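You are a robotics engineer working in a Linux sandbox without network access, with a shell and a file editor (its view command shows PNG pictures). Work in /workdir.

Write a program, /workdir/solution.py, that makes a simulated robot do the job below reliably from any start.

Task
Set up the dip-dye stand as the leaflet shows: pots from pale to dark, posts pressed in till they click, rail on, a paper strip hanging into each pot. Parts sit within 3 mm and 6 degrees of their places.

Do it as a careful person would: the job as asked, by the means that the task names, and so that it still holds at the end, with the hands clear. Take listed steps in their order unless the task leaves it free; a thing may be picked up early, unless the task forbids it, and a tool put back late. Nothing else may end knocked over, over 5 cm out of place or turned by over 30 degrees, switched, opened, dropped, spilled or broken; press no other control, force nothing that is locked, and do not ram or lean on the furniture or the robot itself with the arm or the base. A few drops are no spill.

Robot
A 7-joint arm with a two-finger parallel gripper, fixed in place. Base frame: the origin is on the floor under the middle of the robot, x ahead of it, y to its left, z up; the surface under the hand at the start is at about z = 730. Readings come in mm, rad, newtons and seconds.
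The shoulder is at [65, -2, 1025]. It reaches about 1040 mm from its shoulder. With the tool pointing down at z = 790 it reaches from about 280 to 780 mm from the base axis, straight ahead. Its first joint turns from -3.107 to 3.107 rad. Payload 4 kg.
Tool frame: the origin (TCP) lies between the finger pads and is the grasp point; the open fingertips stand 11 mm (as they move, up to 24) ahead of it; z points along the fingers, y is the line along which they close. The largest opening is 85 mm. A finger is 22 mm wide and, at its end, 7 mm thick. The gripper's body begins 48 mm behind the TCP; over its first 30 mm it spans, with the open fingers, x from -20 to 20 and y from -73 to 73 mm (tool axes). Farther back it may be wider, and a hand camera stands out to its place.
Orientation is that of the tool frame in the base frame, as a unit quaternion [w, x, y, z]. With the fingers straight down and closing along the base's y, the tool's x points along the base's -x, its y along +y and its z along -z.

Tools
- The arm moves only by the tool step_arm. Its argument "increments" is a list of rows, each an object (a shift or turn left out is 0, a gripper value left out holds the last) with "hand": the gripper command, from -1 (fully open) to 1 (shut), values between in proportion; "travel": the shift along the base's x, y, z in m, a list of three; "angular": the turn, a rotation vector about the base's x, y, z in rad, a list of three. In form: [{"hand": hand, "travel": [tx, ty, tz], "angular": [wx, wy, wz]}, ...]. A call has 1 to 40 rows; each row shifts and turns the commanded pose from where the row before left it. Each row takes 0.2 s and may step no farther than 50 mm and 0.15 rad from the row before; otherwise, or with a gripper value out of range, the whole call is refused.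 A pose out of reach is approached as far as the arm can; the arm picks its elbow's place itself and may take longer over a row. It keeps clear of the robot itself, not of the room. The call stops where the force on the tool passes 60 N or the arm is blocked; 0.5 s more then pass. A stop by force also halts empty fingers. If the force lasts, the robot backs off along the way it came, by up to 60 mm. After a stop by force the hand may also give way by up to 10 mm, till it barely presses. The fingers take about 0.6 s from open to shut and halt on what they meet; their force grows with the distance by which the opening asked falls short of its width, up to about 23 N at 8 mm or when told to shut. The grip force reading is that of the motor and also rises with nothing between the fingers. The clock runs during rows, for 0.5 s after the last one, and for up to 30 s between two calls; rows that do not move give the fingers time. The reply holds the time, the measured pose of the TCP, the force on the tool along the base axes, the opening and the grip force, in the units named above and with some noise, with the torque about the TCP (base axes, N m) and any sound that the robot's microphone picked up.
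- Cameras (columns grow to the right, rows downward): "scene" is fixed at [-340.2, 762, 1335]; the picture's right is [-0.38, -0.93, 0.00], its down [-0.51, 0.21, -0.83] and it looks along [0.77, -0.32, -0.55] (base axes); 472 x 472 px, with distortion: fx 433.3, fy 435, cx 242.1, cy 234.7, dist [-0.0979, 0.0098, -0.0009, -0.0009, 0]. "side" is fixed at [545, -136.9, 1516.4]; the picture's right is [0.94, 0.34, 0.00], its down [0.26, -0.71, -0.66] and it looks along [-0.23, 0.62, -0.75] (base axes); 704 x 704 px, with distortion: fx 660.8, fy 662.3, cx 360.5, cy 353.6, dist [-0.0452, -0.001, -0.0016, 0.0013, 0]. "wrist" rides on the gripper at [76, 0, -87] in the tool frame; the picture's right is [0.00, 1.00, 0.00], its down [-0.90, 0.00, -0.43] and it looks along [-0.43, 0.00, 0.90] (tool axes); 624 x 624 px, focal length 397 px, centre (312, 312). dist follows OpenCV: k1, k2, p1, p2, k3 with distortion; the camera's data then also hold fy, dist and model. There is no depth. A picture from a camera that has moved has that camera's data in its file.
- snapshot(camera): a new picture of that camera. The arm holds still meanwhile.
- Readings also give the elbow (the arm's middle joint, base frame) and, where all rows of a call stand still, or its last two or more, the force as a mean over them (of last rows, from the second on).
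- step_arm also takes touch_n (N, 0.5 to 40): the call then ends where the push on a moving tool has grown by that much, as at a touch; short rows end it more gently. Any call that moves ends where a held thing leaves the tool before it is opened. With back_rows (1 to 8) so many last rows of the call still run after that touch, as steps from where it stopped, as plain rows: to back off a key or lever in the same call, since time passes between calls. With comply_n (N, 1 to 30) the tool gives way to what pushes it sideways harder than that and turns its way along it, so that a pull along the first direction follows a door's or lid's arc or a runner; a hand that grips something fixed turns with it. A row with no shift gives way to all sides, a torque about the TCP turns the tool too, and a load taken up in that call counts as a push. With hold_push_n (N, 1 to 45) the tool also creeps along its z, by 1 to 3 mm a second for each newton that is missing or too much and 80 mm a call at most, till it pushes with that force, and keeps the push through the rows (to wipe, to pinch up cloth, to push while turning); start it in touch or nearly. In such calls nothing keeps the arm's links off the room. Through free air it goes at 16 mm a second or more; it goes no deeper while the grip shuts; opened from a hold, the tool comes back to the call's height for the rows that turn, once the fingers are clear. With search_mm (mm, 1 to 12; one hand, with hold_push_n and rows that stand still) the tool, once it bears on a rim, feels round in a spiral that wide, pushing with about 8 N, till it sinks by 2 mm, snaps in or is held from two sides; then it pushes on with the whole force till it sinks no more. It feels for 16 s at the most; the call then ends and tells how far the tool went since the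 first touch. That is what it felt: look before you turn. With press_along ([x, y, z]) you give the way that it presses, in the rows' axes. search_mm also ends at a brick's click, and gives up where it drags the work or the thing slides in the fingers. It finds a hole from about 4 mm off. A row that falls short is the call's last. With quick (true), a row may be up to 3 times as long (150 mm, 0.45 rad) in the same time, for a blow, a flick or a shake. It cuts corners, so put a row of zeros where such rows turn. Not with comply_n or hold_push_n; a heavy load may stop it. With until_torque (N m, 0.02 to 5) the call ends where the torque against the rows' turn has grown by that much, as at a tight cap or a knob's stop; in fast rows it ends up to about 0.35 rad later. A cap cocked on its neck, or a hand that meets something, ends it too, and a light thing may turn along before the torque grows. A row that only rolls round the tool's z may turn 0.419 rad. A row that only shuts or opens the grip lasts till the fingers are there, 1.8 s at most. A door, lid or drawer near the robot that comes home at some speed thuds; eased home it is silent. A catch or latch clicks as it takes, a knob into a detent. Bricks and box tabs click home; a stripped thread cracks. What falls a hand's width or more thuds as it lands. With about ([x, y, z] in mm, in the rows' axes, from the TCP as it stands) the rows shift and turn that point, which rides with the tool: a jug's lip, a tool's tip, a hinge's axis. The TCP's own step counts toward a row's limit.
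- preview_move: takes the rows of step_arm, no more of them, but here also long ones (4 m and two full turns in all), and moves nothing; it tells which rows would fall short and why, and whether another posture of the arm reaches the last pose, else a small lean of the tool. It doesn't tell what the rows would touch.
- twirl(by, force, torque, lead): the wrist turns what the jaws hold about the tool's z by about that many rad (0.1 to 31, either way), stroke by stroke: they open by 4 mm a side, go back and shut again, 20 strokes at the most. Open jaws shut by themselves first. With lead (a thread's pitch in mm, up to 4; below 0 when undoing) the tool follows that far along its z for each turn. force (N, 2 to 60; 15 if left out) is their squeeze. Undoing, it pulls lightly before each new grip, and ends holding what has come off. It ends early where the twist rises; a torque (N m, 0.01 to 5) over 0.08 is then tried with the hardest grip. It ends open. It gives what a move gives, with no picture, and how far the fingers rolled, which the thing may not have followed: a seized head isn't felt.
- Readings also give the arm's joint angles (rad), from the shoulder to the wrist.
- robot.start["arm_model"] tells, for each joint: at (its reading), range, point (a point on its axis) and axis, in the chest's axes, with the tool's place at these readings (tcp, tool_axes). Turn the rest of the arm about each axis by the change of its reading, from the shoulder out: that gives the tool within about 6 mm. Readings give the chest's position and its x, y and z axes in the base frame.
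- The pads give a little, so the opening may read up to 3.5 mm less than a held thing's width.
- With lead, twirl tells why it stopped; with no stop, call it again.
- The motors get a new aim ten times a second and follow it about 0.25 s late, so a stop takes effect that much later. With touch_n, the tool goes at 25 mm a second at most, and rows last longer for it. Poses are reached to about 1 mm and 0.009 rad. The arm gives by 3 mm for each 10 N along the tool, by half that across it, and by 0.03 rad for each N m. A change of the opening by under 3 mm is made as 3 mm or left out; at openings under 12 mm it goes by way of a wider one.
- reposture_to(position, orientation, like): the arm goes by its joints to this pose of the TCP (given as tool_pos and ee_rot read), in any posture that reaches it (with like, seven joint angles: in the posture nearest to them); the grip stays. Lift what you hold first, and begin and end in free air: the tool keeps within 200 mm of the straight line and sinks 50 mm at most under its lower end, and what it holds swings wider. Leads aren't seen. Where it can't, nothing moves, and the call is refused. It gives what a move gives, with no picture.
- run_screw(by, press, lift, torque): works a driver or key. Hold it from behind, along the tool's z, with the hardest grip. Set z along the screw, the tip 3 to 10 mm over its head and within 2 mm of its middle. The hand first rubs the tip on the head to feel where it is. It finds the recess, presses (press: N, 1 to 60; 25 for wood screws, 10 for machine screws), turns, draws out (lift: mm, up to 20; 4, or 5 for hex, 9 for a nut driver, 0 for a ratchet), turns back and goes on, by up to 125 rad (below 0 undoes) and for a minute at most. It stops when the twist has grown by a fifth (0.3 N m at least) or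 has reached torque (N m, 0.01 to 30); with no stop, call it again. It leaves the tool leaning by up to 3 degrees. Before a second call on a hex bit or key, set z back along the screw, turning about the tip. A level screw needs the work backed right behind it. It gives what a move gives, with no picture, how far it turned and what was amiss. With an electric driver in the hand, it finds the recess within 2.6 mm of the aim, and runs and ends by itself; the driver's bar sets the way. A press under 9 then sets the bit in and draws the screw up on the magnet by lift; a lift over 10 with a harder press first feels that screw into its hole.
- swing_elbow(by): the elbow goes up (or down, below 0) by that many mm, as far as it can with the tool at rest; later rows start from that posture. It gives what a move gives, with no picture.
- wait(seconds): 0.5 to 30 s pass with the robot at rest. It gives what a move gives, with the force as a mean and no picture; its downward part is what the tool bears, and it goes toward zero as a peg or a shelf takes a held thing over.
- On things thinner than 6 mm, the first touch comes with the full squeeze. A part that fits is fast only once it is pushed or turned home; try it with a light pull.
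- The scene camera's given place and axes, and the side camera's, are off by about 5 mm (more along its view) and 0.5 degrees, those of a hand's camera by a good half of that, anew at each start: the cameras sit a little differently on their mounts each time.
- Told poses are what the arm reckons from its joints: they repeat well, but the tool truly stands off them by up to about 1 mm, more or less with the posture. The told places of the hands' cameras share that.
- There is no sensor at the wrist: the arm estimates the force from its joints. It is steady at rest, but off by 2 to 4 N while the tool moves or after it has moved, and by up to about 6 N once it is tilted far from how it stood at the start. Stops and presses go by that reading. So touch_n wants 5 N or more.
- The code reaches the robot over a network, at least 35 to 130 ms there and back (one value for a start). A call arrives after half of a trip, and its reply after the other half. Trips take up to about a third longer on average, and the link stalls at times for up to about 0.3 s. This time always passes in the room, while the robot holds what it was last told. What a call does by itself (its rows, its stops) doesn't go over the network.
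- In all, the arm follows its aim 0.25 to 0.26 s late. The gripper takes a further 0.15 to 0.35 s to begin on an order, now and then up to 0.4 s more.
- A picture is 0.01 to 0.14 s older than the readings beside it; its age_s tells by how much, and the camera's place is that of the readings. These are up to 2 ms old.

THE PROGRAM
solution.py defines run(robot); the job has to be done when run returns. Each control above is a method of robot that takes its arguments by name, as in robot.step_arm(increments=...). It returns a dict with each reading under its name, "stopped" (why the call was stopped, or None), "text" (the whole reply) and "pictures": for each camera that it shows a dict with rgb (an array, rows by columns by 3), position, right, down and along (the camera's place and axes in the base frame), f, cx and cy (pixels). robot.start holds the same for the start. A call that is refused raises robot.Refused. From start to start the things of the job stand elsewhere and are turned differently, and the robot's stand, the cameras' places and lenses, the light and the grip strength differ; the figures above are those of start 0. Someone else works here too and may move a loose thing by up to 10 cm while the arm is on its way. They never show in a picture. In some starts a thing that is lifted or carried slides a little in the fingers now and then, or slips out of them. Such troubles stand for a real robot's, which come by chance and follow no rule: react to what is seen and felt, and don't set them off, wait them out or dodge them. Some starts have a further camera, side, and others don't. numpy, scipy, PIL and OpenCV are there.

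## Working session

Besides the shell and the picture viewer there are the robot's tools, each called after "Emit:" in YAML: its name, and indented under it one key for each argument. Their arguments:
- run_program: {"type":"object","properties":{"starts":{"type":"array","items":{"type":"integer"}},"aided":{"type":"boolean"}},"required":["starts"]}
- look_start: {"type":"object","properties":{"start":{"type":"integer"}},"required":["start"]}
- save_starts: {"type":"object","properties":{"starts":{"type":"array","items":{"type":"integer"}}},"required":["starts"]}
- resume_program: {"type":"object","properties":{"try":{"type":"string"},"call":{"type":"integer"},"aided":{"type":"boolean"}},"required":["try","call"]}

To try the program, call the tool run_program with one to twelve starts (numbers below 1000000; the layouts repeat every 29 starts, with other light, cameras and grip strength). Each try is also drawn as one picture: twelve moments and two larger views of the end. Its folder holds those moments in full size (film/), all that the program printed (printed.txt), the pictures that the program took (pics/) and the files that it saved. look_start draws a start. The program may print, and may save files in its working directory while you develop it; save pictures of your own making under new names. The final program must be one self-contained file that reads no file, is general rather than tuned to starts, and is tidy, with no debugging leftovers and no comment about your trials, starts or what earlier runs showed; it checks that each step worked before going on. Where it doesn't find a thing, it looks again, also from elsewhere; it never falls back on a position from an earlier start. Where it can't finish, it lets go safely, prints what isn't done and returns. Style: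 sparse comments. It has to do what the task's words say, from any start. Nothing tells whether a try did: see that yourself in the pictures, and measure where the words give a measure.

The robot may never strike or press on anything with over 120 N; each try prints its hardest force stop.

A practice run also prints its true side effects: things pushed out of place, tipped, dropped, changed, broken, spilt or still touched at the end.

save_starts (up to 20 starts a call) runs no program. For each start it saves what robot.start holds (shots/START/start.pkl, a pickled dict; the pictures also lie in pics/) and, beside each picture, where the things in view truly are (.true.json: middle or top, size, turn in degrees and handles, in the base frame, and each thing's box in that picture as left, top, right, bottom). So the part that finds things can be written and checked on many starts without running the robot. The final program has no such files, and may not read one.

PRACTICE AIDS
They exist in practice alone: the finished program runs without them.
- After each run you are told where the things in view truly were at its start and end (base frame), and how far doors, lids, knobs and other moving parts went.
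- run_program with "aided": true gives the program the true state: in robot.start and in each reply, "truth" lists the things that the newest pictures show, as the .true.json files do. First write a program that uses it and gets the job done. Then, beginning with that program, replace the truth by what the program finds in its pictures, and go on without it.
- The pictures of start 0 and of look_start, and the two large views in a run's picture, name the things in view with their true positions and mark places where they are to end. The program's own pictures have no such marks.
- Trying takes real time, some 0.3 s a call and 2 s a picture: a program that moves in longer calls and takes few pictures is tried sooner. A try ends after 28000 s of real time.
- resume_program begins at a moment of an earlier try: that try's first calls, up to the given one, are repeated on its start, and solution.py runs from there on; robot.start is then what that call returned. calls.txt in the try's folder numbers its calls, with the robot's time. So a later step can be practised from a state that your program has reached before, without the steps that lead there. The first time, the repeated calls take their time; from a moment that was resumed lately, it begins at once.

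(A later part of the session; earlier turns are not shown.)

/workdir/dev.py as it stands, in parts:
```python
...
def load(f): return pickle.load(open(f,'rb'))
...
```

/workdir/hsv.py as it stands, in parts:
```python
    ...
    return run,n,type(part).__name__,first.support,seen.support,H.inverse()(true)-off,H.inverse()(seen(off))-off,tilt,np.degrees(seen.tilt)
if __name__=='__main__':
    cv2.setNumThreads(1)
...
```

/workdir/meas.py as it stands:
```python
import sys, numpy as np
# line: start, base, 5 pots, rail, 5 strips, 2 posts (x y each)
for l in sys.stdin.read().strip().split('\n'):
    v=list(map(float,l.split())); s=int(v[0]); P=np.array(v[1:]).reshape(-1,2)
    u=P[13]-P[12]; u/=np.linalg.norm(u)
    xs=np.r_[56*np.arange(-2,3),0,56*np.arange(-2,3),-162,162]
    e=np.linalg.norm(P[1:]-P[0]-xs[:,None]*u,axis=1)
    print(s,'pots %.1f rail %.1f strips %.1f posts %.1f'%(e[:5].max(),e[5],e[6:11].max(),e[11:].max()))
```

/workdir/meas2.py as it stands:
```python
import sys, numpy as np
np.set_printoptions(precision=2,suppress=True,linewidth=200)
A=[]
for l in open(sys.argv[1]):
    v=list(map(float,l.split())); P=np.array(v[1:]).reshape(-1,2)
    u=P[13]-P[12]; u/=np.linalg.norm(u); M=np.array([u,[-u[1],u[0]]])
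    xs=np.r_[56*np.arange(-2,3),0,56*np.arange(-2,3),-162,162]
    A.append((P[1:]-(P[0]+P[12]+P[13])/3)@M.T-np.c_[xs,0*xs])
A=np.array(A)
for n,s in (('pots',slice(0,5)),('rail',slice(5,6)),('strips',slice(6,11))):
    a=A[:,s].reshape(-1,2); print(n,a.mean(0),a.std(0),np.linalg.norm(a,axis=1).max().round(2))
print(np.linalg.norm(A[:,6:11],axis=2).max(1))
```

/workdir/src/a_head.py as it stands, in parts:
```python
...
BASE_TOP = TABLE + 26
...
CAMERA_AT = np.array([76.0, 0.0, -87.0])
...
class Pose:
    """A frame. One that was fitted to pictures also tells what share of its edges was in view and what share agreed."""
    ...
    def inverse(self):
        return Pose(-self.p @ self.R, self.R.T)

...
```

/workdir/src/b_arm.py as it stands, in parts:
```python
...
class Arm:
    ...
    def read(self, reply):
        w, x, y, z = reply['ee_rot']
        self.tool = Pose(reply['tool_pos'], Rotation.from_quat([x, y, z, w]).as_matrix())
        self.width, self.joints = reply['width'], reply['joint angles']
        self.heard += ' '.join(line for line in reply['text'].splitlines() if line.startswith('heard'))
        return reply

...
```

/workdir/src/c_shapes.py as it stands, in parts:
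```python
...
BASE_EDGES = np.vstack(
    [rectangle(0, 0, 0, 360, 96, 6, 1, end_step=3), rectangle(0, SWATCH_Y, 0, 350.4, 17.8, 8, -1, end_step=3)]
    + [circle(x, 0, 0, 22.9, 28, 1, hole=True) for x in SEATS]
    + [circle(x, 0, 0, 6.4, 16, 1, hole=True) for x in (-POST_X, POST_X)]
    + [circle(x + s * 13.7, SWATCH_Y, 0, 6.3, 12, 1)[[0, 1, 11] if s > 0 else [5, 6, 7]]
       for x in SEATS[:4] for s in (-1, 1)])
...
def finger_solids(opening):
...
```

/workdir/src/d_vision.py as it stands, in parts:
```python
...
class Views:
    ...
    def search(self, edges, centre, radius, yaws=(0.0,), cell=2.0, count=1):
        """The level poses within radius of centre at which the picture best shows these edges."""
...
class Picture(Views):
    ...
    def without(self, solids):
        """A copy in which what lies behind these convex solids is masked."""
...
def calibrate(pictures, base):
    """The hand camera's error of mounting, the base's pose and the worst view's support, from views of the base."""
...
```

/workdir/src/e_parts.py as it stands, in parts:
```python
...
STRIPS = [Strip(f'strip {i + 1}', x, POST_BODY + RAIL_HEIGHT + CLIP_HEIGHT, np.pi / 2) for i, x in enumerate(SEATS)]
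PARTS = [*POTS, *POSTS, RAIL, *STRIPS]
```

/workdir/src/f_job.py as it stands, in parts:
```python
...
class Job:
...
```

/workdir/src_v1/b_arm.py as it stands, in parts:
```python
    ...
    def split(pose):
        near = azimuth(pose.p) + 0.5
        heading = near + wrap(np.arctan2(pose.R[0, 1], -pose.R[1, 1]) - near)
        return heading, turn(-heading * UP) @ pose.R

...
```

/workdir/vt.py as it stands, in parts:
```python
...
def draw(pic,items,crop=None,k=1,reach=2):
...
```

Emit:
run_program:
  starts: [124,125,126,127,128,129,130,131,132,133,134,135]

```text
start 124: the program ran to its end; ended at 405 s after 252 calls; force stops 0; side effects: none; picture: runs/027_start124/film.png
truly, at the start (base frame, mm): dip stand base middle [336.0, 429.0, 743.0], turned -52.0 degrees; cream dye pot middle [227.0, 699.0, 762.0], turned -50.0 degrees; yellow dye pot middle [62.0, 678.0, 762.0], turned -50.0 degrees; orange dye pot middle [120.0, 609.0, 762.0], turned -50.0 degrees; red dye pot middle [169.0, 768.0, 762.0], turned -50.0 degrees; brown dye pot middle [144.0, 688.0, 762.0], turned -50.0 degrees; slotted rail middle [412.0, 518.0, 736.0], turned -46.0 degrees; paper strip middle [525.0, 131.0, 796.0], turned -54.0 degrees; paper strip middle [559.0, 156.0, 796.0], turned -54.0 degrees; paper strip middle [593.0, 181.0, 796.0], turned -54.0 degrees; paper strip middle [627.0, 206.0, 796.0], turned -54.0 degrees; paper strip middle [661.0, 231.0, 796.0], turned -54.0 degrees; rail post middle [510.0, 235.0, 799.0], turned -54.0 degrees; rail post middle [566.0, 277.0, 799.0], turned -54.0 degrees; strip holder middle [567.0, 217.0, 780.0], turned -54.0 degrees; dip stand leaflet middle [530.0, 663.0, 863.0], turned -47.0 degrees
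truly, at the end (base frame, mm): dip stand base middle [336.0, 429.0, 743.0], turned -52.0 degrees; cream dye pot middle [268.0, 518.0, 774.0], turned 12.0 degrees; yellow dye pot middle [303.0, 473.0, 774.0], turned -11.0 degrees; orange dye pot middle [337.0, 429.0, 774.0], turned -7.0 degrees; red dye pot middle [371.0, 384.0, 774.0], turned -4.0 degrees; brown dye pot middle [406.0, 341.0, 774.0], turned -7.0 degrees; slotted rail middle [336.0, 429.0, 847.0], turned -52.0 degrees; paper strip middle [267.0, 516.0, 819.0], turned -52.0 degrees; paper strip middle [302.0, 473.0, 819.0], turned -53.0 degrees; paper strip middle [337.0, 430.0, 819.0], turned -52.0 degrees; paper strip middle [371.0, 385.0, 819.0], turned -52.0 degrees; paper strip middle [405.0, 341.0, 819.0], turned -52.0 degrees; rail post middle [237.0, 557.0, 802.0], turned -41.0 degrees; rail post middle [436.0, 301.0, 802.0], turned -43.0 degrees; dip stand leaflet middle [530.0, 663.0, 863.0], turned -47.0 degrees; strip holder middle [567.0, 217.0, 780.0], turned -54.0 degrees
The stand is set up.

start 125: the program ran to its end; ended at 407 s after 261 calls; force stops 0; side effects: none; picture: runs/027_start125/film.png
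truly, at the start (base frame, mm): dip stand base middle [365.0, 419.0, 743.0], turned -40.0 degrees; cream dye pot middle [231.0, 646.0, 762.0], turned -44.0 degrees; yellow dye pot middle [69.0, 609.0, 762.0], turned -44.0 degrees; orange dye pot middle [133.0, 546.0, 762.0], turned -44.0 degrees; red dye pot middle [167.0, 709.0, 762.0], turned -44.0 degrees; brown dye pot middle [150.0, 628.0, 762.0], turned -44.0 degrees; slotted rail middle [461.0, 474.0, 736.0], turned -44.0 degrees; paper strip middle [572.0, 98.0, 796.0], turned -48.0 degrees; paper strip middle [603.0, 126.0, 796.0], turned -48.0 degrees; paper strip middle [635.0, 154.0, 796.0], turned -48.0 degrees; paper strip middle [666.0, 182.0, 796.0], turned -48.0 degrees; paper strip middle [698.0, 209.0, 796.0], turned -48.0 degrees; rail post middle [547.0, 200.0, 799.0], turned -48.0 degrees; rail post middle [599.0, 246.0, 799.0], turned -48.0 degrees; dye tray middle [150.0, 628.0, 736.0], turned -44.0 degrees
truly, at the end (base frame, mm): dip stand base middle [365.0, 420.0, 743.0], turned -40.0 degrees; cream dye pot middle [281.0, 492.0, 774.0], turned 20.0 degrees; yellow dye pot middle [323.0, 456.0, 774.0], turned 6.0 degrees; orange dye pot middle [365.0, 419.0, 774.0], turned 12.0 degrees; red dye pot middle [409.0, 383.0, 774.0], turned 13.0 degrees; brown dye pot middle [451.0, 347.0, 774.0], turned 13.0 degrees; slotted rail middle [365.0, 420.0, 847.0], turned -41.0 degrees; paper strip middle [280.0, 493.0, 819.0], turned -40.0 degrees; paper strip middle [322.0, 456.0, 819.0], turned -40.0 degrees; paper strip middle [365.0, 420.0, 819.0], turned -41.0 degrees; paper strip middle [407.0, 382.0, 819.0], turned -40.0 degrees; paper strip middle [449.0, 347.0, 819.0], turned -40.0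 degrees; rail post middle [242.0, 524.0, 802.0], turned -27.0 degrees; rail post middle [489.0, 315.0, 802.0], turned -24.0 degrees; dip stand leaflet middle [569.0, 635.0, 863.0], turned -57.0 degrees; dye tray middle [150.0, 627.0, 736.0], turned -44.0 degrees
The stand is set up.

start 126: the program ran to its end; ended at 395 s after 252 calls; force stops 0; side effects: none; picture: runs/027_start126/film.png
truly, at the start (base frame, mm): dip stand base middle [215.0, 462.0, 743.0], turned -34.0 degrees; cream dye pot middle [91.0, 718.0, 762.0], turned -47.0 degrees; yellow dye pot middle [-72.0, 688.0, 762.0], turned -47.0 degrees; orange dye pot middle [-11.0, 622.0, 762.0], turned -47.0 degrees; red dye pot middle [30.0, 784.0, 762.0], turned -47.0 degrees; brown dye pot middle [9.0, 703.0, 762.0], turned -47.0 degrees; slotted rail middle [294.0, 552.0, 736.0], turned -43.0 degrees; paper strip middle [411.0, 179.0, 796.0], turned -60.0 degrees; paper strip middle [448.0, 200.0, 796.0], turned -60.0 degrees; paper strip middle [484.0, 221.0, 796.0], turned -60.0 degrees; paper strip middle [520.0, 242.0, 796.0], turned -60.0 degrees; paper strip middle [557.0, 263.0, 796.0], turned -60.0 degrees; rail post middle [407.0, 284.0, 799.0], turned -60.0 degrees; rail post middle [468.0, 319.0, 799.0], turned -60.0 degrees; dye tray middle [9.0, 703.0, 736.0], turned -47.0 degrees
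truly, at the end (base frame, mm): dip stand base middle [215.0, 462.0, 743.0], turned -34.0 degrees; cream dye pot middle [122.0, 524.0, 774.0], turned 12.0 degrees; yellow dye pot middle [169.0, 493.0, 774.0], turned -2.0 degrees; orange dye pot middle [215.0, 462.0, 774.0], turned 3.0 degrees; red dye pot middle [261.0, 431.0, 774.0], turned 8.0 degrees; brown dye pot middle [308.0, 400.0, 774.0], turned 11.0 degrees; slotted rail middle [215.0, 462.0, 847.0], turned -34.0 degrees; paper strip middle [122.0, 525.0, 819.0], turned -35.0 degrees; paper strip middle [168.0, 493.0, 819.0], turned -35.0 degrees; paper strip middle [214.0, 462.0, 819.0], turned -34.0 degrees; paper strip middle [260.0, 430.0, 819.0], turned -34.0 degrees; paper strip middle [307.0, 398.0, 819.0], turned -34.0 degrees; rail post middle [80.0, 553.0, 802.0], turned -43.0 degrees; rail post middle [349.0, 371.0, 802.0], turned -42.0 degrees; dip stand leaflet middle [447.0, 704.0, 863.0], turned -42.0 degrees; strip holder middle [462.0, 260.0, 780.0], turned -60.0 degrees
The stand is set up.

start 127: the program ran to its end; ended at 429 s after 257 calls; force stops 0; side effects: none; picture: runs/027_start127/film.png
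truly, at the start (base frame, mm): dip stand base middle [389.0, 425.0, 743.0], turned -31.0 degrees; cream dye pot middle [261.0, 694.0, 762.0], turned -44.0 degrees; yellow dye pot middle [99.0, 655.0, 762.0], turned -44.0 degrees; orange dye pot middle [164.0, 593.0, 762.0], turned -44.0 degrees; red dye pot middle [196.0, 756.0, 762.0], turned -44.0 degrees; brown dye pot middle [180.0, 674.0, 762.0], turned -44.0 degrees; slotted rail middle [489.0, 504.0, 736.0], turned -44.0 degrees; paper strip middle [609.0, 135.0, 796.0], turned -45.0 degrees; paper strip middle [639.0, 165.0, 796.0], turned -45.0 degrees; paper strip middle [668.0, 194.0, 796.0], turned -45.0 degrees; paper strip middle [698.0, 224.0, 796.0], turned -45.0 degrees; paper strip middle [728.0, 254.0, 796.0], turned -45.0 degrees; rail post middle [578.0, 235.0, 799.0], turned -45.0 degrees; rail post middle [627.0, 285.0, 799.0], turned -45.0 degrees; strip holder middle [636.0, 226.0, 780.0], turned -45.0 degrees
truly, at the end (base frame, mm): dip stand base middle [389.0, 425.0, 743.0], turned -31.0 degrees; cream dye pot middle [293.0, 482.0, 774.0], turned 12.0 degrees; yellow dye pot middle [341.0, 453.0, 774.0], turned 16.0 degrees; orange dye pot middle [389.0, 425.0, 774.0], turned 23.0 degrees; red dye pot middle [437.0, 396.0, 774.0], turned 21.0 degrees; brown dye pot middle [485.0, 367.0, 774.0], turned 25.0 degrees; slotted rail middle [389.0, 425.0, 847.0], turned -31.0 degrees; paper strip middle [293.0, 482.0, 819.0], turned -31.0 degrees; paper strip middle [341.0, 453.0, 819.0], turned -31.0 degrees; paper strip middle [389.0, 425.0, 819.0], turned -31.0 degrees; paper strip middle [437.0, 396.0, 819.0], turned -30.0 degrees; paper strip middle [485.0, 368.0, 819.0], turned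 -30.0 degrees; rail post middle [250.0, 508.0, 802.0], turned -12.0 degrees; rail post middle [528.0, 341.0, 802.0], turned -13.0 degrees; dip stand leaflet middle [618.0, 676.0, 863.0], turned -53.0 degrees; strip holder middle [636.0, 227.0, 780.0], turned -45.0 degrees
The stand is set up.

start 128: the program ran to its end; ended at 397 s after 254 calls; force stops 0; side effects: none; picture: runs/027_start128/film.png
truly, at the start (base frame, mm): dip stand base middle [403.0, 435.0, 743.0], turned -52.0 degrees; cream dye pot middle [285.0, 697.0, 762.0], turned -49.0 degrees; yellow dye pot middle [121.0, 672.0, 762.0], turned -49.0 degrees; orange dye pot middle [180.0, 605.0, 762.0], turned -49.0 degrees; red dye pot middle [226.0, 765.0, 762.0], turned -49.0 degrees; brown dye pot middle [203.0, 685.0, 762.0], turned -49.0 degrees; slotted rail middle [480.0, 512.0, 736.0], turned -44.0 degrees; paper strip middle [594.0, 137.0, 796.0], turned -49.0 degrees; paper strip middle [626.0, 165.0, 796.0], turned -49.0 degrees; paper strip middle [658.0, 192.0, 796.0], turned -49.0 degrees; paper strip middle [690.0, 220.0, 796.0], turned -49.0 degrees; paper strip middle [721.0, 247.0, 796.0], turned -49.0 degrees; rail post middle [571.0, 240.0, 799.0], turned -49.0 degrees; rail post middle [624.0, 286.0, 799.0], turned -49.0 degrees; strip holder middle [628.0, 226.0, 780.0], turned -49.0 degrees
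truly, at the end (base frame, mm): dip stand base middle [403.0, 434.0, 743.0], turned -53.0 degrees; cream dye pot middle [335.0, 524.0, 774.0], turned 22.0 degrees; yellow dye pot middle [370.0, 480.0, 774.0], turned -7.0 degrees; orange dye pot middle [402.0, 434.0, 774.0], turned -8.0 degrees; red dye pot middle [438.0, 390.0, 774.0], turned 0.0 degrees; brown dye pot middle [472.0, 346.0, 774.0], turned 0.0 degrees; slotted rail middle [404.0, 434.0, 847.0], turned -53.0 degrees; paper strip middle [335.0, 524.0, 819.0], turned -53.0 degrees; paper strip middle [369.0, 479.0, 819.0], turned -53.0 degrees; paper strip middle [403.0, 434.0, 819.0], turned -53.0 degrees; paper strip middle [436.0, 390.0, 819.0], turned -53.0 degrees; paper strip middle [471.0, 345.0, 819.0], turned -53.0 degrees; rail post middle [305.0, 563.0, 802.0], turned -37.0 degrees; rail post middle [502.0, 306.0, 802.0], turned -40.0 degrees; dip stand leaflet middle [624.0, 655.0, 863.0], turned -45.0 degrees; strip holder middle [628.0, 227.0, 780.0], turned -49.0 degrees
The stand is set up.

start 129: the program ran to its end; ended at 428 s after 249 calls; force stops 0; side effects: none; picture: runs/027_start129/film.png
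truly, at the start (base frame, mm): dip stand base middle [316.0, 486.0, 743.0], turned -44.0 degrees; cream dye pot middle [210.0, 748.0, 762.0], turned -51.0 degrees; yellow dye pot middle [44.0, 731.0, 762.0], turned -51.0 degrees; orange dye pot middle [101.0, 661.0, 762.0], turned -51.0 degrees; red dye pot middle [153.0, 818.0, 762.0], turned -51.0 degrees; brown dye pot middle [127.0, 740.0, 762.0], turned -51.0 degrees; slotted rail middle [417.0, 546.0, 736.0], turned -40.0 degrees; paper strip middle [529.0, 204.0, 796.0], turned -50.0 degrees; paper strip middle [561.0, 231.0, 796.0], turned -50.0 degrees; paper strip middle [593.0, 259.0, 796.0], turned -50.0 degrees; paper strip middle [625.0, 286.0, 796.0], turned -50.0 degrees; paper strip middle [657.0, 313.0, 796.0], turned -50.0 degrees; rail post middle [506.0, 307.0, 799.0], turned -50.0 degrees; rail post middle [560.0, 352.0, 799.0], turned -50.0 degrees
truly, at the end (base frame, mm): dip stand base middle [316.0, 486.0, 743.0], turned -44.0 degrees; cream dye pot middle [236.0, 564.0, 774.0], turned 5.0 degrees; yellow dye pot middle [276.0, 525.0, 774.0], turned -7.0 degrees; orange dye pot middle [317.0, 486.0, 774.0], turned -1.0 degrees; red dye pot middle [356.0, 447.0, 774.0], turned 0.0 degrees; brown dye pot middle [397.0, 408.0, 774.0], turned 0.0 degrees; slotted rail middle [315.0, 486.0, 847.0], turned -45.0 degrees; paper strip middle [236.0, 565.0, 819.0], turned -45.0 degrees; paper strip middle [277.0, 526.0, 819.0], turned -45.0 degrees; paper strip middle [316.0, 485.0, 819.0], turned -45.0 degrees; paper strip middle [355.0, 447.0, 819.0], turned -44.0 degrees; paper strip middle [395.0, 407.0, 819.0], turned -45.0 degrees; rail post middle [200.0, 599.0, 802.0], turned -38.0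 degrees; rail post middle [432.0, 373.0, 802.0], turned -36.0 degrees; dip stand leaflet middle [538.0, 719.0, 863.0], turned -34.0 degrees; strip holder middle [564.0, 292.0, 780.0], turned -50.0 degrees
The stand is set up.

start 130: the program ran to its end; ended at 398 s after 236 calls; force stops 0; side effects: none; picture: runs/027_start130/film.png
truly, at the start (base frame, mm): dip stand base middle [351.0, 418.0, 743.0], turned -37.0 degrees; cream dye pot middle [203.0, 700.0, 762.0], turned -45.0 degrees; yellow dye pot middle [41.0, 663.0, 762.0], turned -45.0 degrees; orange dye pot middle [105.0, 600.0, 762.0], turned -45.0 degrees; red dye pot middle [139.0, 763.0, 762.0], turned -45.0 degrees; brown dye pot middle [122.0, 681.0, 762.0], turned -45.0 degrees; slotted rail middle [433.0, 495.0, 736.0], turned -47.0 degrees; paper strip middle [531.0, 127.0, 796.0], turned -49.0 degrees; paper strip middle [562.0, 154.0, 796.0], turned -49.0 degrees; paper strip middle [594.0, 182.0, 796.0], turned -49.0 degrees; paper strip middle [626.0, 209.0, 796.0], turned -49.0 degrees; paper strip middle [658.0, 237.0, 796.0], turned -49.0 degrees; rail post middle [507.0, 229.0, 799.0], turned -49.0 degrees; rail post middle [560.0, 275.0, 799.0], turned -49.0 degrees
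truly, at the end (base frame, mm): dip stand base middle [351.0, 418.0, 743.0], turned -37.0 degrees; cream dye pot middle [262.0, 485.0, 774.0], turned 30.0 degrees; yellow dye pot middle [306.0, 452.0, 774.0], turned 7.0 degrees; orange dye pot middle [350.0, 418.0, 774.0], turned 12.0 degrees; red dye pot middle [396.0, 384.0, 774.0], turned 14.0 degrees; brown dye pot middle [440.0, 351.0, 774.0], turned 13.0 degrees; slotted rail middle [351.0, 419.0, 847.0], turned -37.0 degrees; paper strip middle [261.0, 486.0, 819.0], turned -37.0 degrees; paper strip middle [306.0, 453.0, 819.0], turned -38.0 degrees; paper strip middle [350.0, 419.0, 819.0], turned -37.0 degrees; paper strip middle [395.0, 385.0, 819.0], turned -38.0 degrees; paper strip middle [440.0, 351.0, 819.0], turned -37.0 degrees; rail post middle [222.0, 516.0, 802.0], turned -24.0 degrees; rail post middle [480.0, 320.0, 802.0], turned -25.0 degrees; dip stand leaflet middle [559.0, 632.0, 863.0], turned -60.0 degrees; strip holder middle [564.0, 216.0, 780.0], turned -49.0 degrees
The stand is set up.

start 131: the program ran to its end; ended at 392 s after 250 calls; force stops 0; side effects: none; picture: runs/027_start131/film.png
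truly, at the start (base frame, mm): dip stand base middle [230.0, 483.0, 743.0], turned -40.0 degrees; cream dye pot middle [96.0, 706.0, 762.0], turned -49.0 degrees; yellow dye pot middle [-69.0, 682.0, 762.0], turned -49.0 degrees; orange dye pot middle [-10.0, 614.0, 762.0], turned -49.0 degrees; red dye pot middle [36.0, 774.0, 762.0], turned -49.0 degrees; brown dye pot middle [13.0, 694.0, 762.0], turned -49.0 degrees; slotted rail middle [327.0, 537.0, 736.0], turned -47.0 degrees; paper strip middle [417.0, 167.0, 796.0], turned -52.0 degrees; paper strip middle [450.0, 193.0, 796.0], turned -52.0 degrees; paper strip middle [483.0, 219.0, 796.0], turned -52.0 degrees; paper strip middle [516.0, 245.0, 796.0], turned -52.0 degrees; paper strip middle [549.0, 271.0, 796.0], turned -52.0 degrees; rail post middle [398.0, 270.0, 799.0], turned -52.0 degrees; rail post middle [453.0, 313.0, 799.0], turned -52.0 degrees; dye tray middle [13.0, 694.0, 736.0], turned -49.0 degrees; dip stand leaflet middle [440.0, 699.0, 863.0], turned -51.0 degrees
truly, at the end (base frame, mm): dip stand base middle [230.0, 483.0, 743.0], turned -40.0 degrees; cream dye pot middle [144.0, 555.0, 774.0], turned 5.0 degrees; yellow dye pot middle [187.0, 519.0, 774.0], turned -16.0 degrees; orange dye pot middle [229.0, 483.0, 774.0], turned -2.0 degrees; red dye pot middle [272.0, 447.0, 774.0], turned -1.0 degrees; brown dye pot middle [315.0, 411.0, 774.0], turned -2.0 degrees; slotted rail middle [230.0, 483.0, 847.0], turned -40.0 degrees; paper strip middle [144.0, 555.0, 819.0], turned -40.0 degrees; paper strip middle [188.0, 519.0, 819.0], turned -41.0 degrees; paper strip middle [230.0, 483.0, 819.0], turned -40.0 degrees; paper strip middle [271.0, 447.0, 819.0], turned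 -40.0 degrees; paper strip middle [315.0, 411.0, 819.0], turned -40.0 degrees; rail post middle [106.0, 587.0, 802.0], turned -41.0 degrees; rail post middle [354.0, 378.0, 802.0], turned -41.0 degrees; dip stand leaflet middle [440.0, 699.0, 863.0], turned -51.0 degrees; dye tray middle [13.0, 694.0, 736.0], turned -49.0 degrees
The stand is set up.

start 132: the program ran to its end; ended at 399 s after 247 calls; force stops 0; side effects: none; picture: runs/027_start132/film.png
truly, at the start (base frame, mm): dip stand base middle [331.0, 407.0, 743.0], turned -33.0 degrees; cream dye pot middle [190.0, 685.0, 762.0], turned -44.0 degrees; yellow dye pot middle [28.0, 648.0, 762.0], turned -44.0 degrees; orange dye pot middle [92.0, 585.0, 762.0], turned -44.0 degrees; red dye pot middle [126.0, 748.0, 762.0], turned -44.0 degrees; brown dye pot middle [109.0, 666.0, 762.0], turned -44.0 degrees; slotted rail middle [434.0, 504.0, 736.0], turned -42.0 degrees; paper strip middle [548.0, 131.0, 796.0], turned -47.0 degrees; paper strip middle [579.0, 159.0, 796.0], turned -47.0 degrees; paper strip middle [610.0, 188.0, 796.0], turned -47.0 degrees; paper strip middle [641.0, 216.0, 796.0], turned -47.0 degrees; paper strip middle [671.0, 245.0, 796.0], turned -47.0 degrees; rail post middle [521.0, 232.0, 799.0], turned -47.0 degrees; rail post middle [572.0, 280.0, 799.0], turned -47.0 degrees; strip holder middle [579.0, 221.0, 780.0], turned -47.0 degrees
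truly, at the end (base frame, mm): dip stand base middle [331.0, 407.0, 743.0], turned -33.0 degrees; cream dye pot middle [238.0, 468.0, 774.0], turned 41.0 degrees; yellow dye pot middle [285.0, 437.0, 774.0], turned 11.0 degrees; orange dye pot middle [332.0, 407.0, 774.0], turned 15.0 degrees; red dye pot middle [379.0, 376.0, 774.0], turned 17.0 degrees; brown dye pot middle [426.0, 346.0, 774.0], turned 17.0 degrees; slotted rail middle [331.0, 408.0, 847.0], turned -33.0 degrees; paper strip middle [238.0, 468.0, 819.0], turned -33.0 degrees; paper strip middle [285.0, 438.0, 819.0], turned -33.0 degrees; paper strip middle [331.0, 407.0, 819.0], turned -33.0 degrees; paper strip middle [379.0, 378.0, 819.0], turned -32.0 degrees; paper strip middle [426.0, 347.0, 819.0], turned -33.0 degrees; rail post middle [195.0, 495.0, 802.0], turned -17.0 degrees; rail post middle [468.0, 319.0, 802.0], turned -21.0 degrees; dip stand leaflet middle [543.0, 628.0, 863.0], turned -41.0 degrees; strip holder middle [579.0, 220.0, 780.0], turned -47.0 degrees
The stand is set up.

start 133: the program ran to its end; ended at 413 s after 250 calls; force stops 0; side effects: none; picture: runs/027_start133/film.png
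truly, at the start (base frame, mm): dip stand base middle [406.0, 416.0, 743.0], turned -38.0 degrees; cream dye pot middle [267.0, 669.0, 762.0], turned -39.0 degrees; yellow dye pot middle [109.0, 618.0, 762.0], turned -39.0 degrees; orange dye pot middle [178.0, 561.0, 762.0], turned -39.0 degrees; red dye pot middle [197.0, 726.0, 762.0], turned -39.0 degrees; brown dye pot middle [188.0, 643.0, 762.0], turned -39.0 degrees; slotted rail middle [487.0, 492.0, 736.0], turned -43.0 degrees; paper strip middle [609.0, 135.0, 796.0], turned -45.0 degrees; paper strip middle [639.0, 165.0, 796.0], turned -45.0 degrees; paper strip middle [668.0, 194.0, 796.0], turned -45.0 degrees; paper strip middle [698.0, 224.0, 796.0], turned -45.0 degrees; paper strip middle [728.0, 254.0, 796.0], turned -45.0 degrees; rail post middle [578.0, 235.0, 799.0], turned -45.0 degrees; rail post middle [627.0, 285.0, 799.0], turned -45.0 degrees; dye tray middle [188.0, 643.0, 736.0], turned -39.0 degrees
truly, at the end (base frame, mm): dip stand base middle [406.0, 416.0, 743.0], turned -38.0 degrees; cream dye pot middle [318.0, 484.0, 774.0], turned 28.0 degrees; yellow dye pot middle [362.0, 451.0, 774.0], turned 17.0 degrees; orange dye pot middle [407.0, 416.0, 774.0], turned 25.0 degrees; red dye pot middle [451.0, 382.0, 774.0], turned 24.0 degrees; brown dye pot middle [495.0, 348.0, 774.0], turned 24.0 degrees; slotted rail middle [406.0, 417.0, 847.0], turned -38.0 degrees; paper strip middle [318.0, 486.0, 819.0], turned -38.0 degrees; paper strip middle [362.0, 452.0, 819.0], turned -38.0 degrees; paper strip middle [406.0, 417.0, 819.0], turned -38.0 degrees; paper strip middle [451.0, 383.0, 819.0], turned -38.0 degrees; paper strip middle [494.0, 348.0, 819.0], turned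 -38.0 degrees; rail post middle [278.0, 515.0, 802.0], turned -17.0 degrees; rail post middle [535.0, 318.0, 802.0], turned -20.0 degrees; dip stand leaflet middle [628.0, 635.0, 863.0], turned -42.0 degrees; strip holder middle [636.0, 226.0, 780.0], turned -45.0 degrees
The stand is set up.

start 134: the program ran to its end; ended at 443 s after 256 calls; force stops 0; side effects: none; picture: runs/027_start134/film.png
truly, at the start (base frame, mm): dip stand base middle [371.0, 434.0, 743.0], turned -34.0 degrees; cream dye pot middle [233.0, 721.0, 762.0], turned -39.0 degrees; yellow dye pot middle [75.0, 668.0, 762.0], turned -39.0 degrees; orange dye pot middle [146.0, 612.0, 762.0], turned -39.0 degrees; red dye pot middle [163.0, 778.0, 762.0], turned -39.0 degrees; brown dye pot middle [154.0, 695.0, 762.0], turned -39.0 degrees; slotted rail middle [448.0, 551.0, 736.0], turned -37.0 degrees; paper strip middle [584.0, 163.0, 796.0], turned -47.0 degrees; paper strip middle [615.0, 192.0, 796.0], turned -47.0 degrees; paper strip middle [645.0, 220.0, 796.0], turned -47.0 degrees; paper strip middle [676.0, 249.0, 796.0], turned -47.0 degrees; paper strip middle [707.0, 278.0, 796.0], turned -47.0 degrees; rail post middle [556.0, 264.0, 799.0], turned -47.0 degrees; rail post middle [607.0, 312.0, 799.0], turned -47.0 degrees; strip holder middle [614.0, 253.0, 780.0], turned -47.0 degrees
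truly, at the end (base frame, mm): dip stand base middle [371.0, 434.0, 743.0], turned -34.0 degrees; cream dye pot middle [278.0, 497.0, 774.0], turned 31.0 degrees; yellow dye pot middle [325.0, 465.0, 774.0], turned 111.0 degrees; orange dye pot middle [371.0, 434.0, 774.0], turned 25.0 degrees; red dye pot middle [416.0, 402.0, 774.0], turned 25.0 degrees; brown dye pot middle [463.0, 370.0, 774.0], turned 25.0 degrees; slotted rail middle [370.0, 434.0, 847.0], turned -35.0 degrees; paper strip middle [277.0, 498.0, 819.0], turned -34.0 degrees; paper strip middle [325.0, 465.0, 819.0], turned -36.0 degrees; paper strip middle [371.0, 435.0, 819.0], turned -34.0 degrees; paper strip middle [416.0, 402.0, 819.0], turned -34.0 degrees; paper strip middle [463.0, 371.0, 819.0], turned -35.0 degrees; rail post middle [237.0, 525.0, 802.0], turned -20.0 degrees; rail post middle [505.0, 342.0, 802.0], turned -21.0 degrees; dip stand leaflet middle [569.0, 703.0, 863.0], turned -39.0 degrees; strip holder middle [615.0, 253.0, 780.0], turned -47.0 degrees
The stand is set up.

start 135: the program ran to its end; ended at 493 s after 282 calls; force stops 0; side effects: none; picture: runs/027_start135/film.png
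truly, at the start (base frame, mm): dip stand base middle [300.0, 382.0, 743.0], turned -47.0 degrees; cream dye pot middle [156.0, 656.0, 762.0], turned -37.0 degrees; yellow dye pot middle [0.0, 598.0, 762.0], turned -37.0 degrees; orange dye pot middle [73.0, 544.0, 762.0], turned -37.0 degrees; red dye pot middle [84.0, 710.0, 762.0], turned -37.0 degrees; brown dye pot middle [78.0, 627.0, 762.0], turned -37.0 degrees; slotted rail middle [374.0, 459.0, 736.0], turned -40.0 degrees; paper strip middle [521.0, 86.0, 796.0], turned -39.0 degrees; paper strip middle [547.0, 119.0, 796.0], turned -39.0 degrees; paper strip middle [574.0, 151.0, 796.0], turned -39.0 degrees; paper strip middle [600.0, 184.0, 796.0], turned -39.0 degrees; paper strip middle [627.0, 216.0, 796.0], turned -39.0 degrees; rail post middle [480.0, 183.0, 799.0], turned -39.0 degrees; rail post middle [524.0, 237.0, 799.0], turned -39.0 degrees; strip holder middle [539.0, 180.0, 780.0], turned -39.0 degrees
truly, at the end (base frame, mm): dip stand base middle [300.0, 382.0, 743.0], turned -47.0 degrees; cream dye pot middle [223.0, 463.0, 774.0], turned -75.0 degrees; yellow dye pot middle [262.0, 423.0, 774.0], turned 0.0 degrees; orange dye pot middle [301.0, 382.0, 774.0], turned 7.0 degrees; red dye pot middle [338.0, 342.0, 774.0], turned 3.0 degrees; brown dye pot middle [377.0, 300.0, 774.0], turned 8.0 degrees; slotted rail middle [300.0, 382.0, 847.0], turned -47.0 degrees; paper strip middle [224.0, 463.0, 819.0], turned -47.0 degrees; paper strip middle [263.0, 422.0, 819.0], turned -47.0 degrees; paper strip middle [301.0, 382.0, 819.0], turned -46.0 degrees; paper strip middle [338.0, 341.0, 819.0], turned -47.0 degrees; paper strip middle [376.0, 300.0, 819.0], turned -47.0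 degrees; rail post middle [189.0, 501.0, 802.0], turned -19.0 degrees; rail post middle [410.0, 264.0, 802.0], turned -23.0 degrees; dip stand leaflet middle [535.0, 618.0, 863.0], turned -64.0 degrees; strip holder middle [539.0, 180.0, 780.0], turned -39.0 degrees
The stand is set up.
```

```bash
cd /workdir && cat > ends027.txt <<'EOF'
124 336 429 268 518 303 473 337 429 371 384 406 341 336 429 267 516 302 473 337 430 371 385 405 341 237 557 436 301
125 365 420 281 492 323 456 365 419 409 383 451 347 365 420 280 493 322 456 365 420 407 382 449 347 242 524 489 315
126 215 462 122 524 169 493 215 462 261 431 308 400 215 462 122 525 168 493 214 462 260 430 307 398 80 553 349 371
127 389 425 293 482 341 453 389 425 437 396 485 367 389 425 293 482 341 453 389 425 437 396 485 368 250 508 528 341
128 403 434 335 524 370 480 402 434 438 390 472 346 404 434 335 524 369 479 403 434 436 390 471 345 305 563 502 306
129 316 486 236 564 276 525 317 486 356 447 397 408 315 486 236 565 277 526 316 485 355 447 395 407 200 599 432 373
130 351 418 262 485 306 452 350 418 396 384 440 351 351 419 261 486 306 453 350 419 395 385 440 351 222 516 480 320
131 230 483 144 555 187 519 229 483 272 447 315 411 230 483 144 555 188 519 230 483 271 447 315 411 106 587 354 378
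132 331 407 238 468 285 437 332 407 379 376 426 346 331 408 238 468 285 438 331 407 379 378 426 347 195 495 468 319
133 406 416 318 484 362 451 407 416 451 382 495 348 406 417 318 486 362 452 406 417 451 383 494 348 278 515 535 318
134 371 434 278 497 325 465 371 434 416 402 463 370 370 434 277 498 325 465 371 435 416 402 463 371 237 525 505 342
135 300 382 223 463 262 423 301 382 338 342 377 300 300 382 224 463 263 422 301 382 338 341 376 300 189 501 410 264
EOF
python meas.py < ends027.txt; python meas2.py ends027.txt
for r in runs/026_* runs/027_*; do echo $r $(wc -l < $r/calls.txt) $(grep -c snapshot $r/calls.txt) $(grep -c reposture $r/calls.txt); done | column -c 160
```

```text
124 pots 1.4 rail 0.0 strips 1.5 posts 0.6
125 pots 1.5 rail 0.0 strips 2.0 posts 0.9
126 pots 0.8 rail 0.0 strips 1.5 posts 0.9
127 pots 0.8 rail 0.0 strips 0.8 posts 0.6
128 pots 1.9 rail 1.0 strips 1.2 posts 0.7
129 pots 1.0 rail 1.0 strips 1.5 posts 0.1
130 pots 1.0 rail 1.0 strips 1.4 posts 0.0
131 pots 1.0 rail 0.0 strips 1.8 posts 0.6
132 pots 1.2 rail 1.0 strips 1.6 posts 0.9
133 pots 1.0 rail 1.0 strips 2.1 posts 0.7
134 pots 1.3 rail 1.0 strips 1.7 posts 0.7
135 pots 1.1 rail 0.0 strips 1.5 posts 0.7
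pots [0.14 0.1 ] [0.55 0.51] 1.43
rail [-0.29  0.14] [0.51 0.4 ] 1.05
strips [-0.25  0.03] [0.69 0.78] 2.0
[1.55 1.86 1.31 1.01 1.41 1.49 1.41 1.87 1.47 1.63 1.91 2.  ]
bash: column: command not found
```

View /workdir/runs/027_start135/film.png

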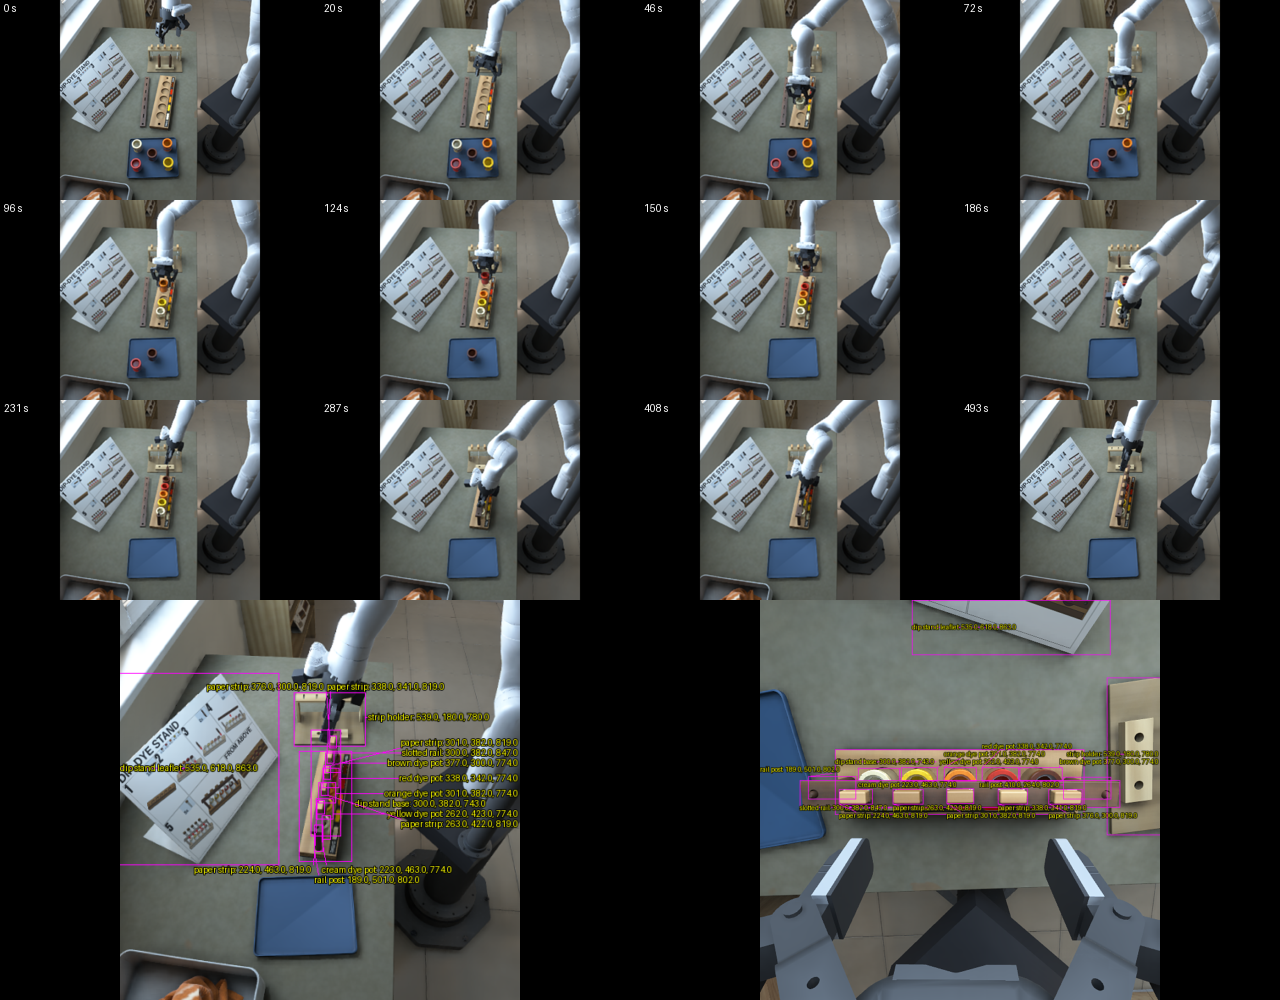

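```bash
cd /workdir && python - <<'EOF'
import glob,re
for r in sorted(glob.glob('runs/02[67]_*')):
    L=[l.split() for l in open(r+'/calls.txt')]
    t=[float(l[1]) for l in L]
    gaps=[(L[i][0],L[i][3][:4],round(t[i]-t[i-1])) for i in range(20,len(L)) if t[i]-t[i-1]>9.5]
    print(r[9:],len(L),sum(l[3]=='snapshot' for l in L),sum(l[3]=='reposture_to' for l in L),' '.join(f'{a}:{c}' for a,b,c in gaps))
EOF
```

```text
start112 243 72 0 
start113 244 71 0 113:18
start114 266 78 0 159:20
start115 245 71 0 
start116 248 71 0 
start117 250 73 0 
start118 266 73 0 
start119 249 71 0 137:18
start120 252 71 0 
start121 244 71 0 
start122 252 71 0 117:18
start123 272 77 0 117:18 141:17
start124 252 71 0 
start125 261 72 0 119:18
start126 252 73 0 
start127 257 74 1 121:18
start128 254 73 0 
start129 249 71 0 133:18
start130 236 71 0 130:18
start131 250 71 0 
start132 247 71 0 27:17
start133 250 73 0 
start134 256 73 0 84:17
start135 282 82 0 198:34 208:32
```

```bash
cd /workdir && python - <<'EOF'
import glob,cv2,numpy as np
def pics(r):
    return sorted(glob.glob(f'runs/{r}/pics/*_wrist.png'))
def calls(r): return [int(l.split()[0]) for l in open(f'runs/{r}/calls.txt') if 'snapshot' in l]
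ims=[]
for r,lo,hi in (('027_start135',185,222),('026_start114',148,172),('026_start123',113,145)):
    P=pics(r)[1:]; C=calls(r); C=C[len(C)-len(P):]
    for p,c in zip(P,C):
        if lo<=c<=hi:
            im=cv2.resize(cv2.imread(p),(220,220),interpolation=cv2.INTER_AREA); cv2.putText(im,f'{r[9:]} {c}',(2,12),0,0.45,(0,255,255),1); ims.append(im)
while len(ims)%7: ims.append(ims[0]*0)
cv2.imwrite('pics/v1.png',np.vstack([np.hstack(ims[i:i+7]) for i in range(0,len(ims),7)]))
print(len(ims))
EOF
```

```text
28
```

View /workdir/pics/v1.png

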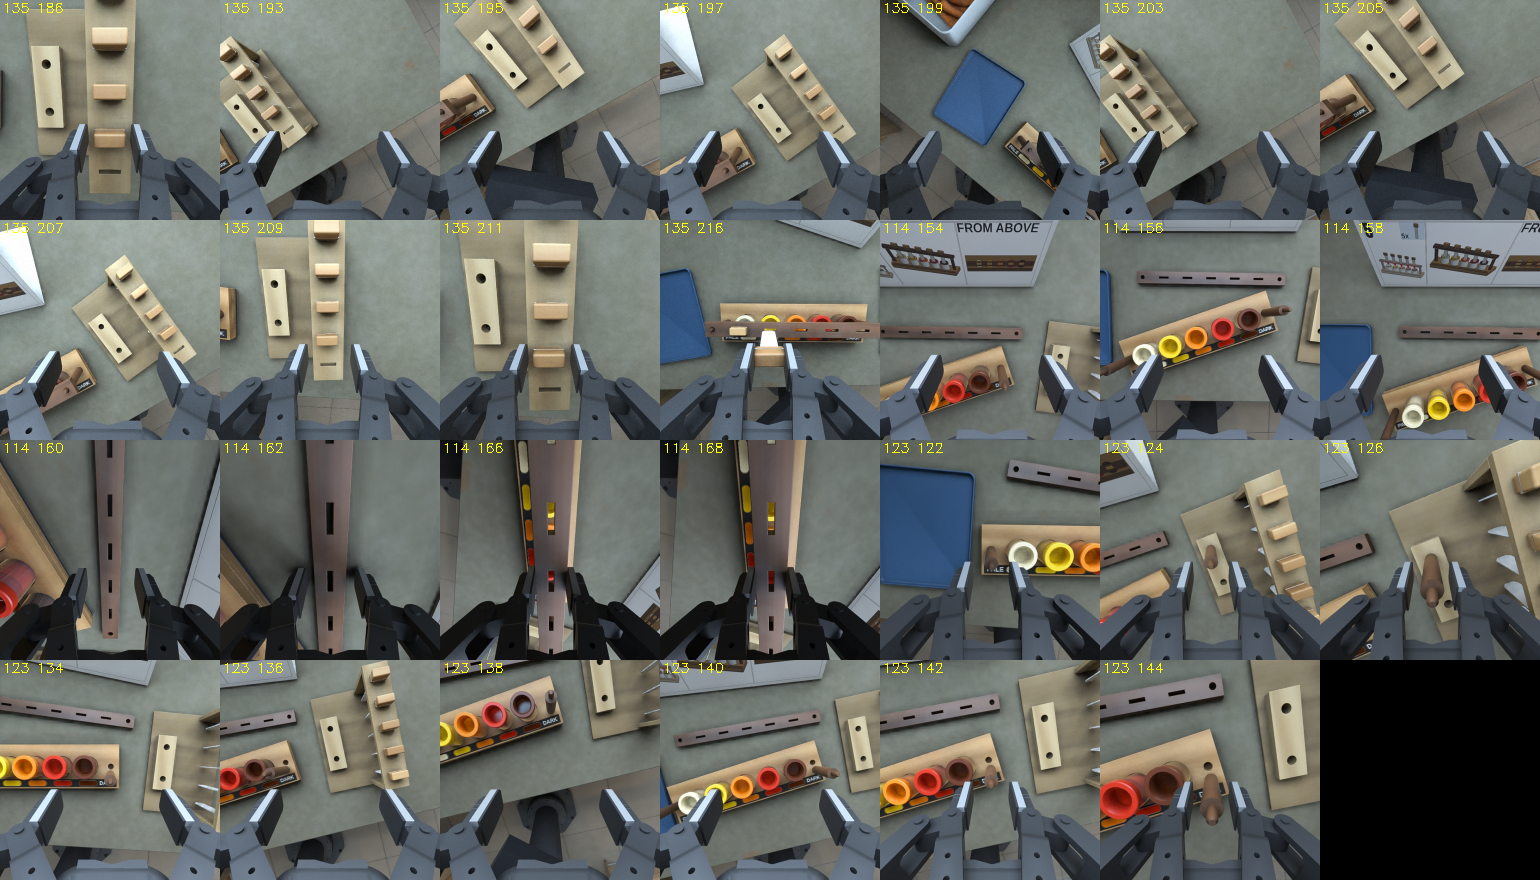

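```bash
cd /workdir && cat > rp.py <<'EOF'
import glob,json,sys,time
import numpy as np, cv2
for f in sorted(glob.glob('/workdir/src/[a-f]_*.py')): exec(open(f).read())
np.set_printoptions(suppress=True,linewidth=200,precision=2)
def log(*a): print(*a)
def fmt(P): return '%s yaw %.1f tilt %.1f seen %.2f sup %.2f'%(P.p.round(1),np.degrees(P.yaw),np.degrees(P.tilt),P.seen,P.support)
def true_of(*a): return ''
class Rec:
    def __init__(s,run):
        s.P=sorted(glob.glob(f'/workdir/runs/{run}/pics/*_wrist.png'))[1:]
        C=[int(l.split()[0]) for l in open(f'/workdir/runs/{run}/calls.txt') if 'snapshot' in l]; s.C=C[len(C)-len(s.P):]
        s.mount=np.zeros(6)
        p=[s.pic(c) for c in s.C[:4]]
        cam=p[0].camera; c=cam.p+cam.R[:,2]*(BASE_TOP-cam.p[2])/cam.R[2,2]
        b=p[0].search(BASE_EDGES,c,220,np.radians(np.arange(0,360,2)),3.0)[0][1]
        s.mount,s.base,sup=calibrate(p,b)
    def pic(s,call,w=85):
        f=s.P[s.C.index(call)]; d=json.load(open(f[:-3]+'json')); d['rgb']=cv2.imread(f)[:,:,::-1]
        p=Picture(d,s.mount); a=np.arcsin(.43)
        T=p.told@Pose(CAMERA_AT,np.array([[0,-np.cos(a),-np.sin(a)],[1,0,0],[0,-np.sin(a),np.cos(a)]])).inverse()
        return p.without([T(x) for x in finger_solids(w)])
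    def hunt(s,part,calls,centre,loose={},holder=None):
        j=Job.__new__(Job); j.base=s.base; j.holder=holder; j.placed=set(PARTS[:PARTS.index(part)]); j.loose=loose; j.tried=[]
        pics=iter([s.pic(c) for c in calls]); j.look_at=lambda *a: next(pics)
        return j.hunt(part,np.array(centre,float))
if __name__=='__main__':
    r=Rec('027_start135'); print(fmt(r.base))
    loose={Strip:[Pose([x,y,850]) for x,y in ((574,151),(600,184),(627,216))]}
    b=r.hunt(STRIPS[1],(193,195,197),(545,117,900),loose); print('BEST',fmt(b),b.way)
    from vt import draw
    e=b.way.edges
    cv2.imwrite('pics/v1.png',np.hstack([draw(r.pic(c),[(e,b)],(b([50,0,0]),220),2) for c in (193,195,197)]))
EOF
python rp.py
```

```text
[299.8 381.6 756. ] yaw -47.0 tilt 0.0 seen 0.00 sup 0.00
   stray 25 2 [524.  267.6 742.6] yaw -128.4 tilt 2.2 seen 1.00 sup 0.55 0.52 True 
   stray 25 2 [535.3 283.9 737.3] yaw -127.0 tilt 6.4 seen 0.92 sup 0.57 0.54 True 
   stray 25 2 [449.8 176.2 743.5] yaw 50.4 tilt 1.1 seen 0.87 sup 0.65 0.63 True 
   stray 125 0 [546.  119.9 849.5] yaw 50.4 tilt 3.5 seen 1.00 sup 0.96 0.95 True 
   stray 125 0 [573.6 151.6 849.4] yaw 50.9 tilt 2.1 seen 1.00 sup 0.95 0.91 True 
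   stray 125 0 [600.8 184.2 848.4] yaw 50.2 tilt 1.7 seen 0.65 sup 0.89 0.83 True 
   stray 125 0 [573.6 151.6 849.4] yaw 50.9 tilt 2.1 seen 1.00 sup 0.96 0.93 True 
   stray 125 0 [546.1 119.9 849.5] yaw 50.5 tilt 3.5 seen 1.00 sup 0.96 0.94 True 
   stray 125 0 [600.8 184.2 848.5] yaw 50.1 tilt 1.8 seen 0.65 sup 0.89 0.83 True 
   stray 125 0 [546.  119.9 849.5] yaw 50.4 tilt 3.5 seen 1.00 sup 0.96 0.95 True 
   stray 125 0 [573.6 151.6 849.4] yaw 50.9 tilt 2.2 seen 1.00 sup 0.91 0.88 True 
   stray 125 0 [627.1 216.8 848.8] yaw 50.5 tilt 1.4 seen 0.53 sup 0.98 0.85 True 
BEST [546.  119.9 849.5] yaw 50.4 tilt 3.5 seen 1.00 sup 0.96 <__main__.Strip object at 0x7f6131bbead0>
```

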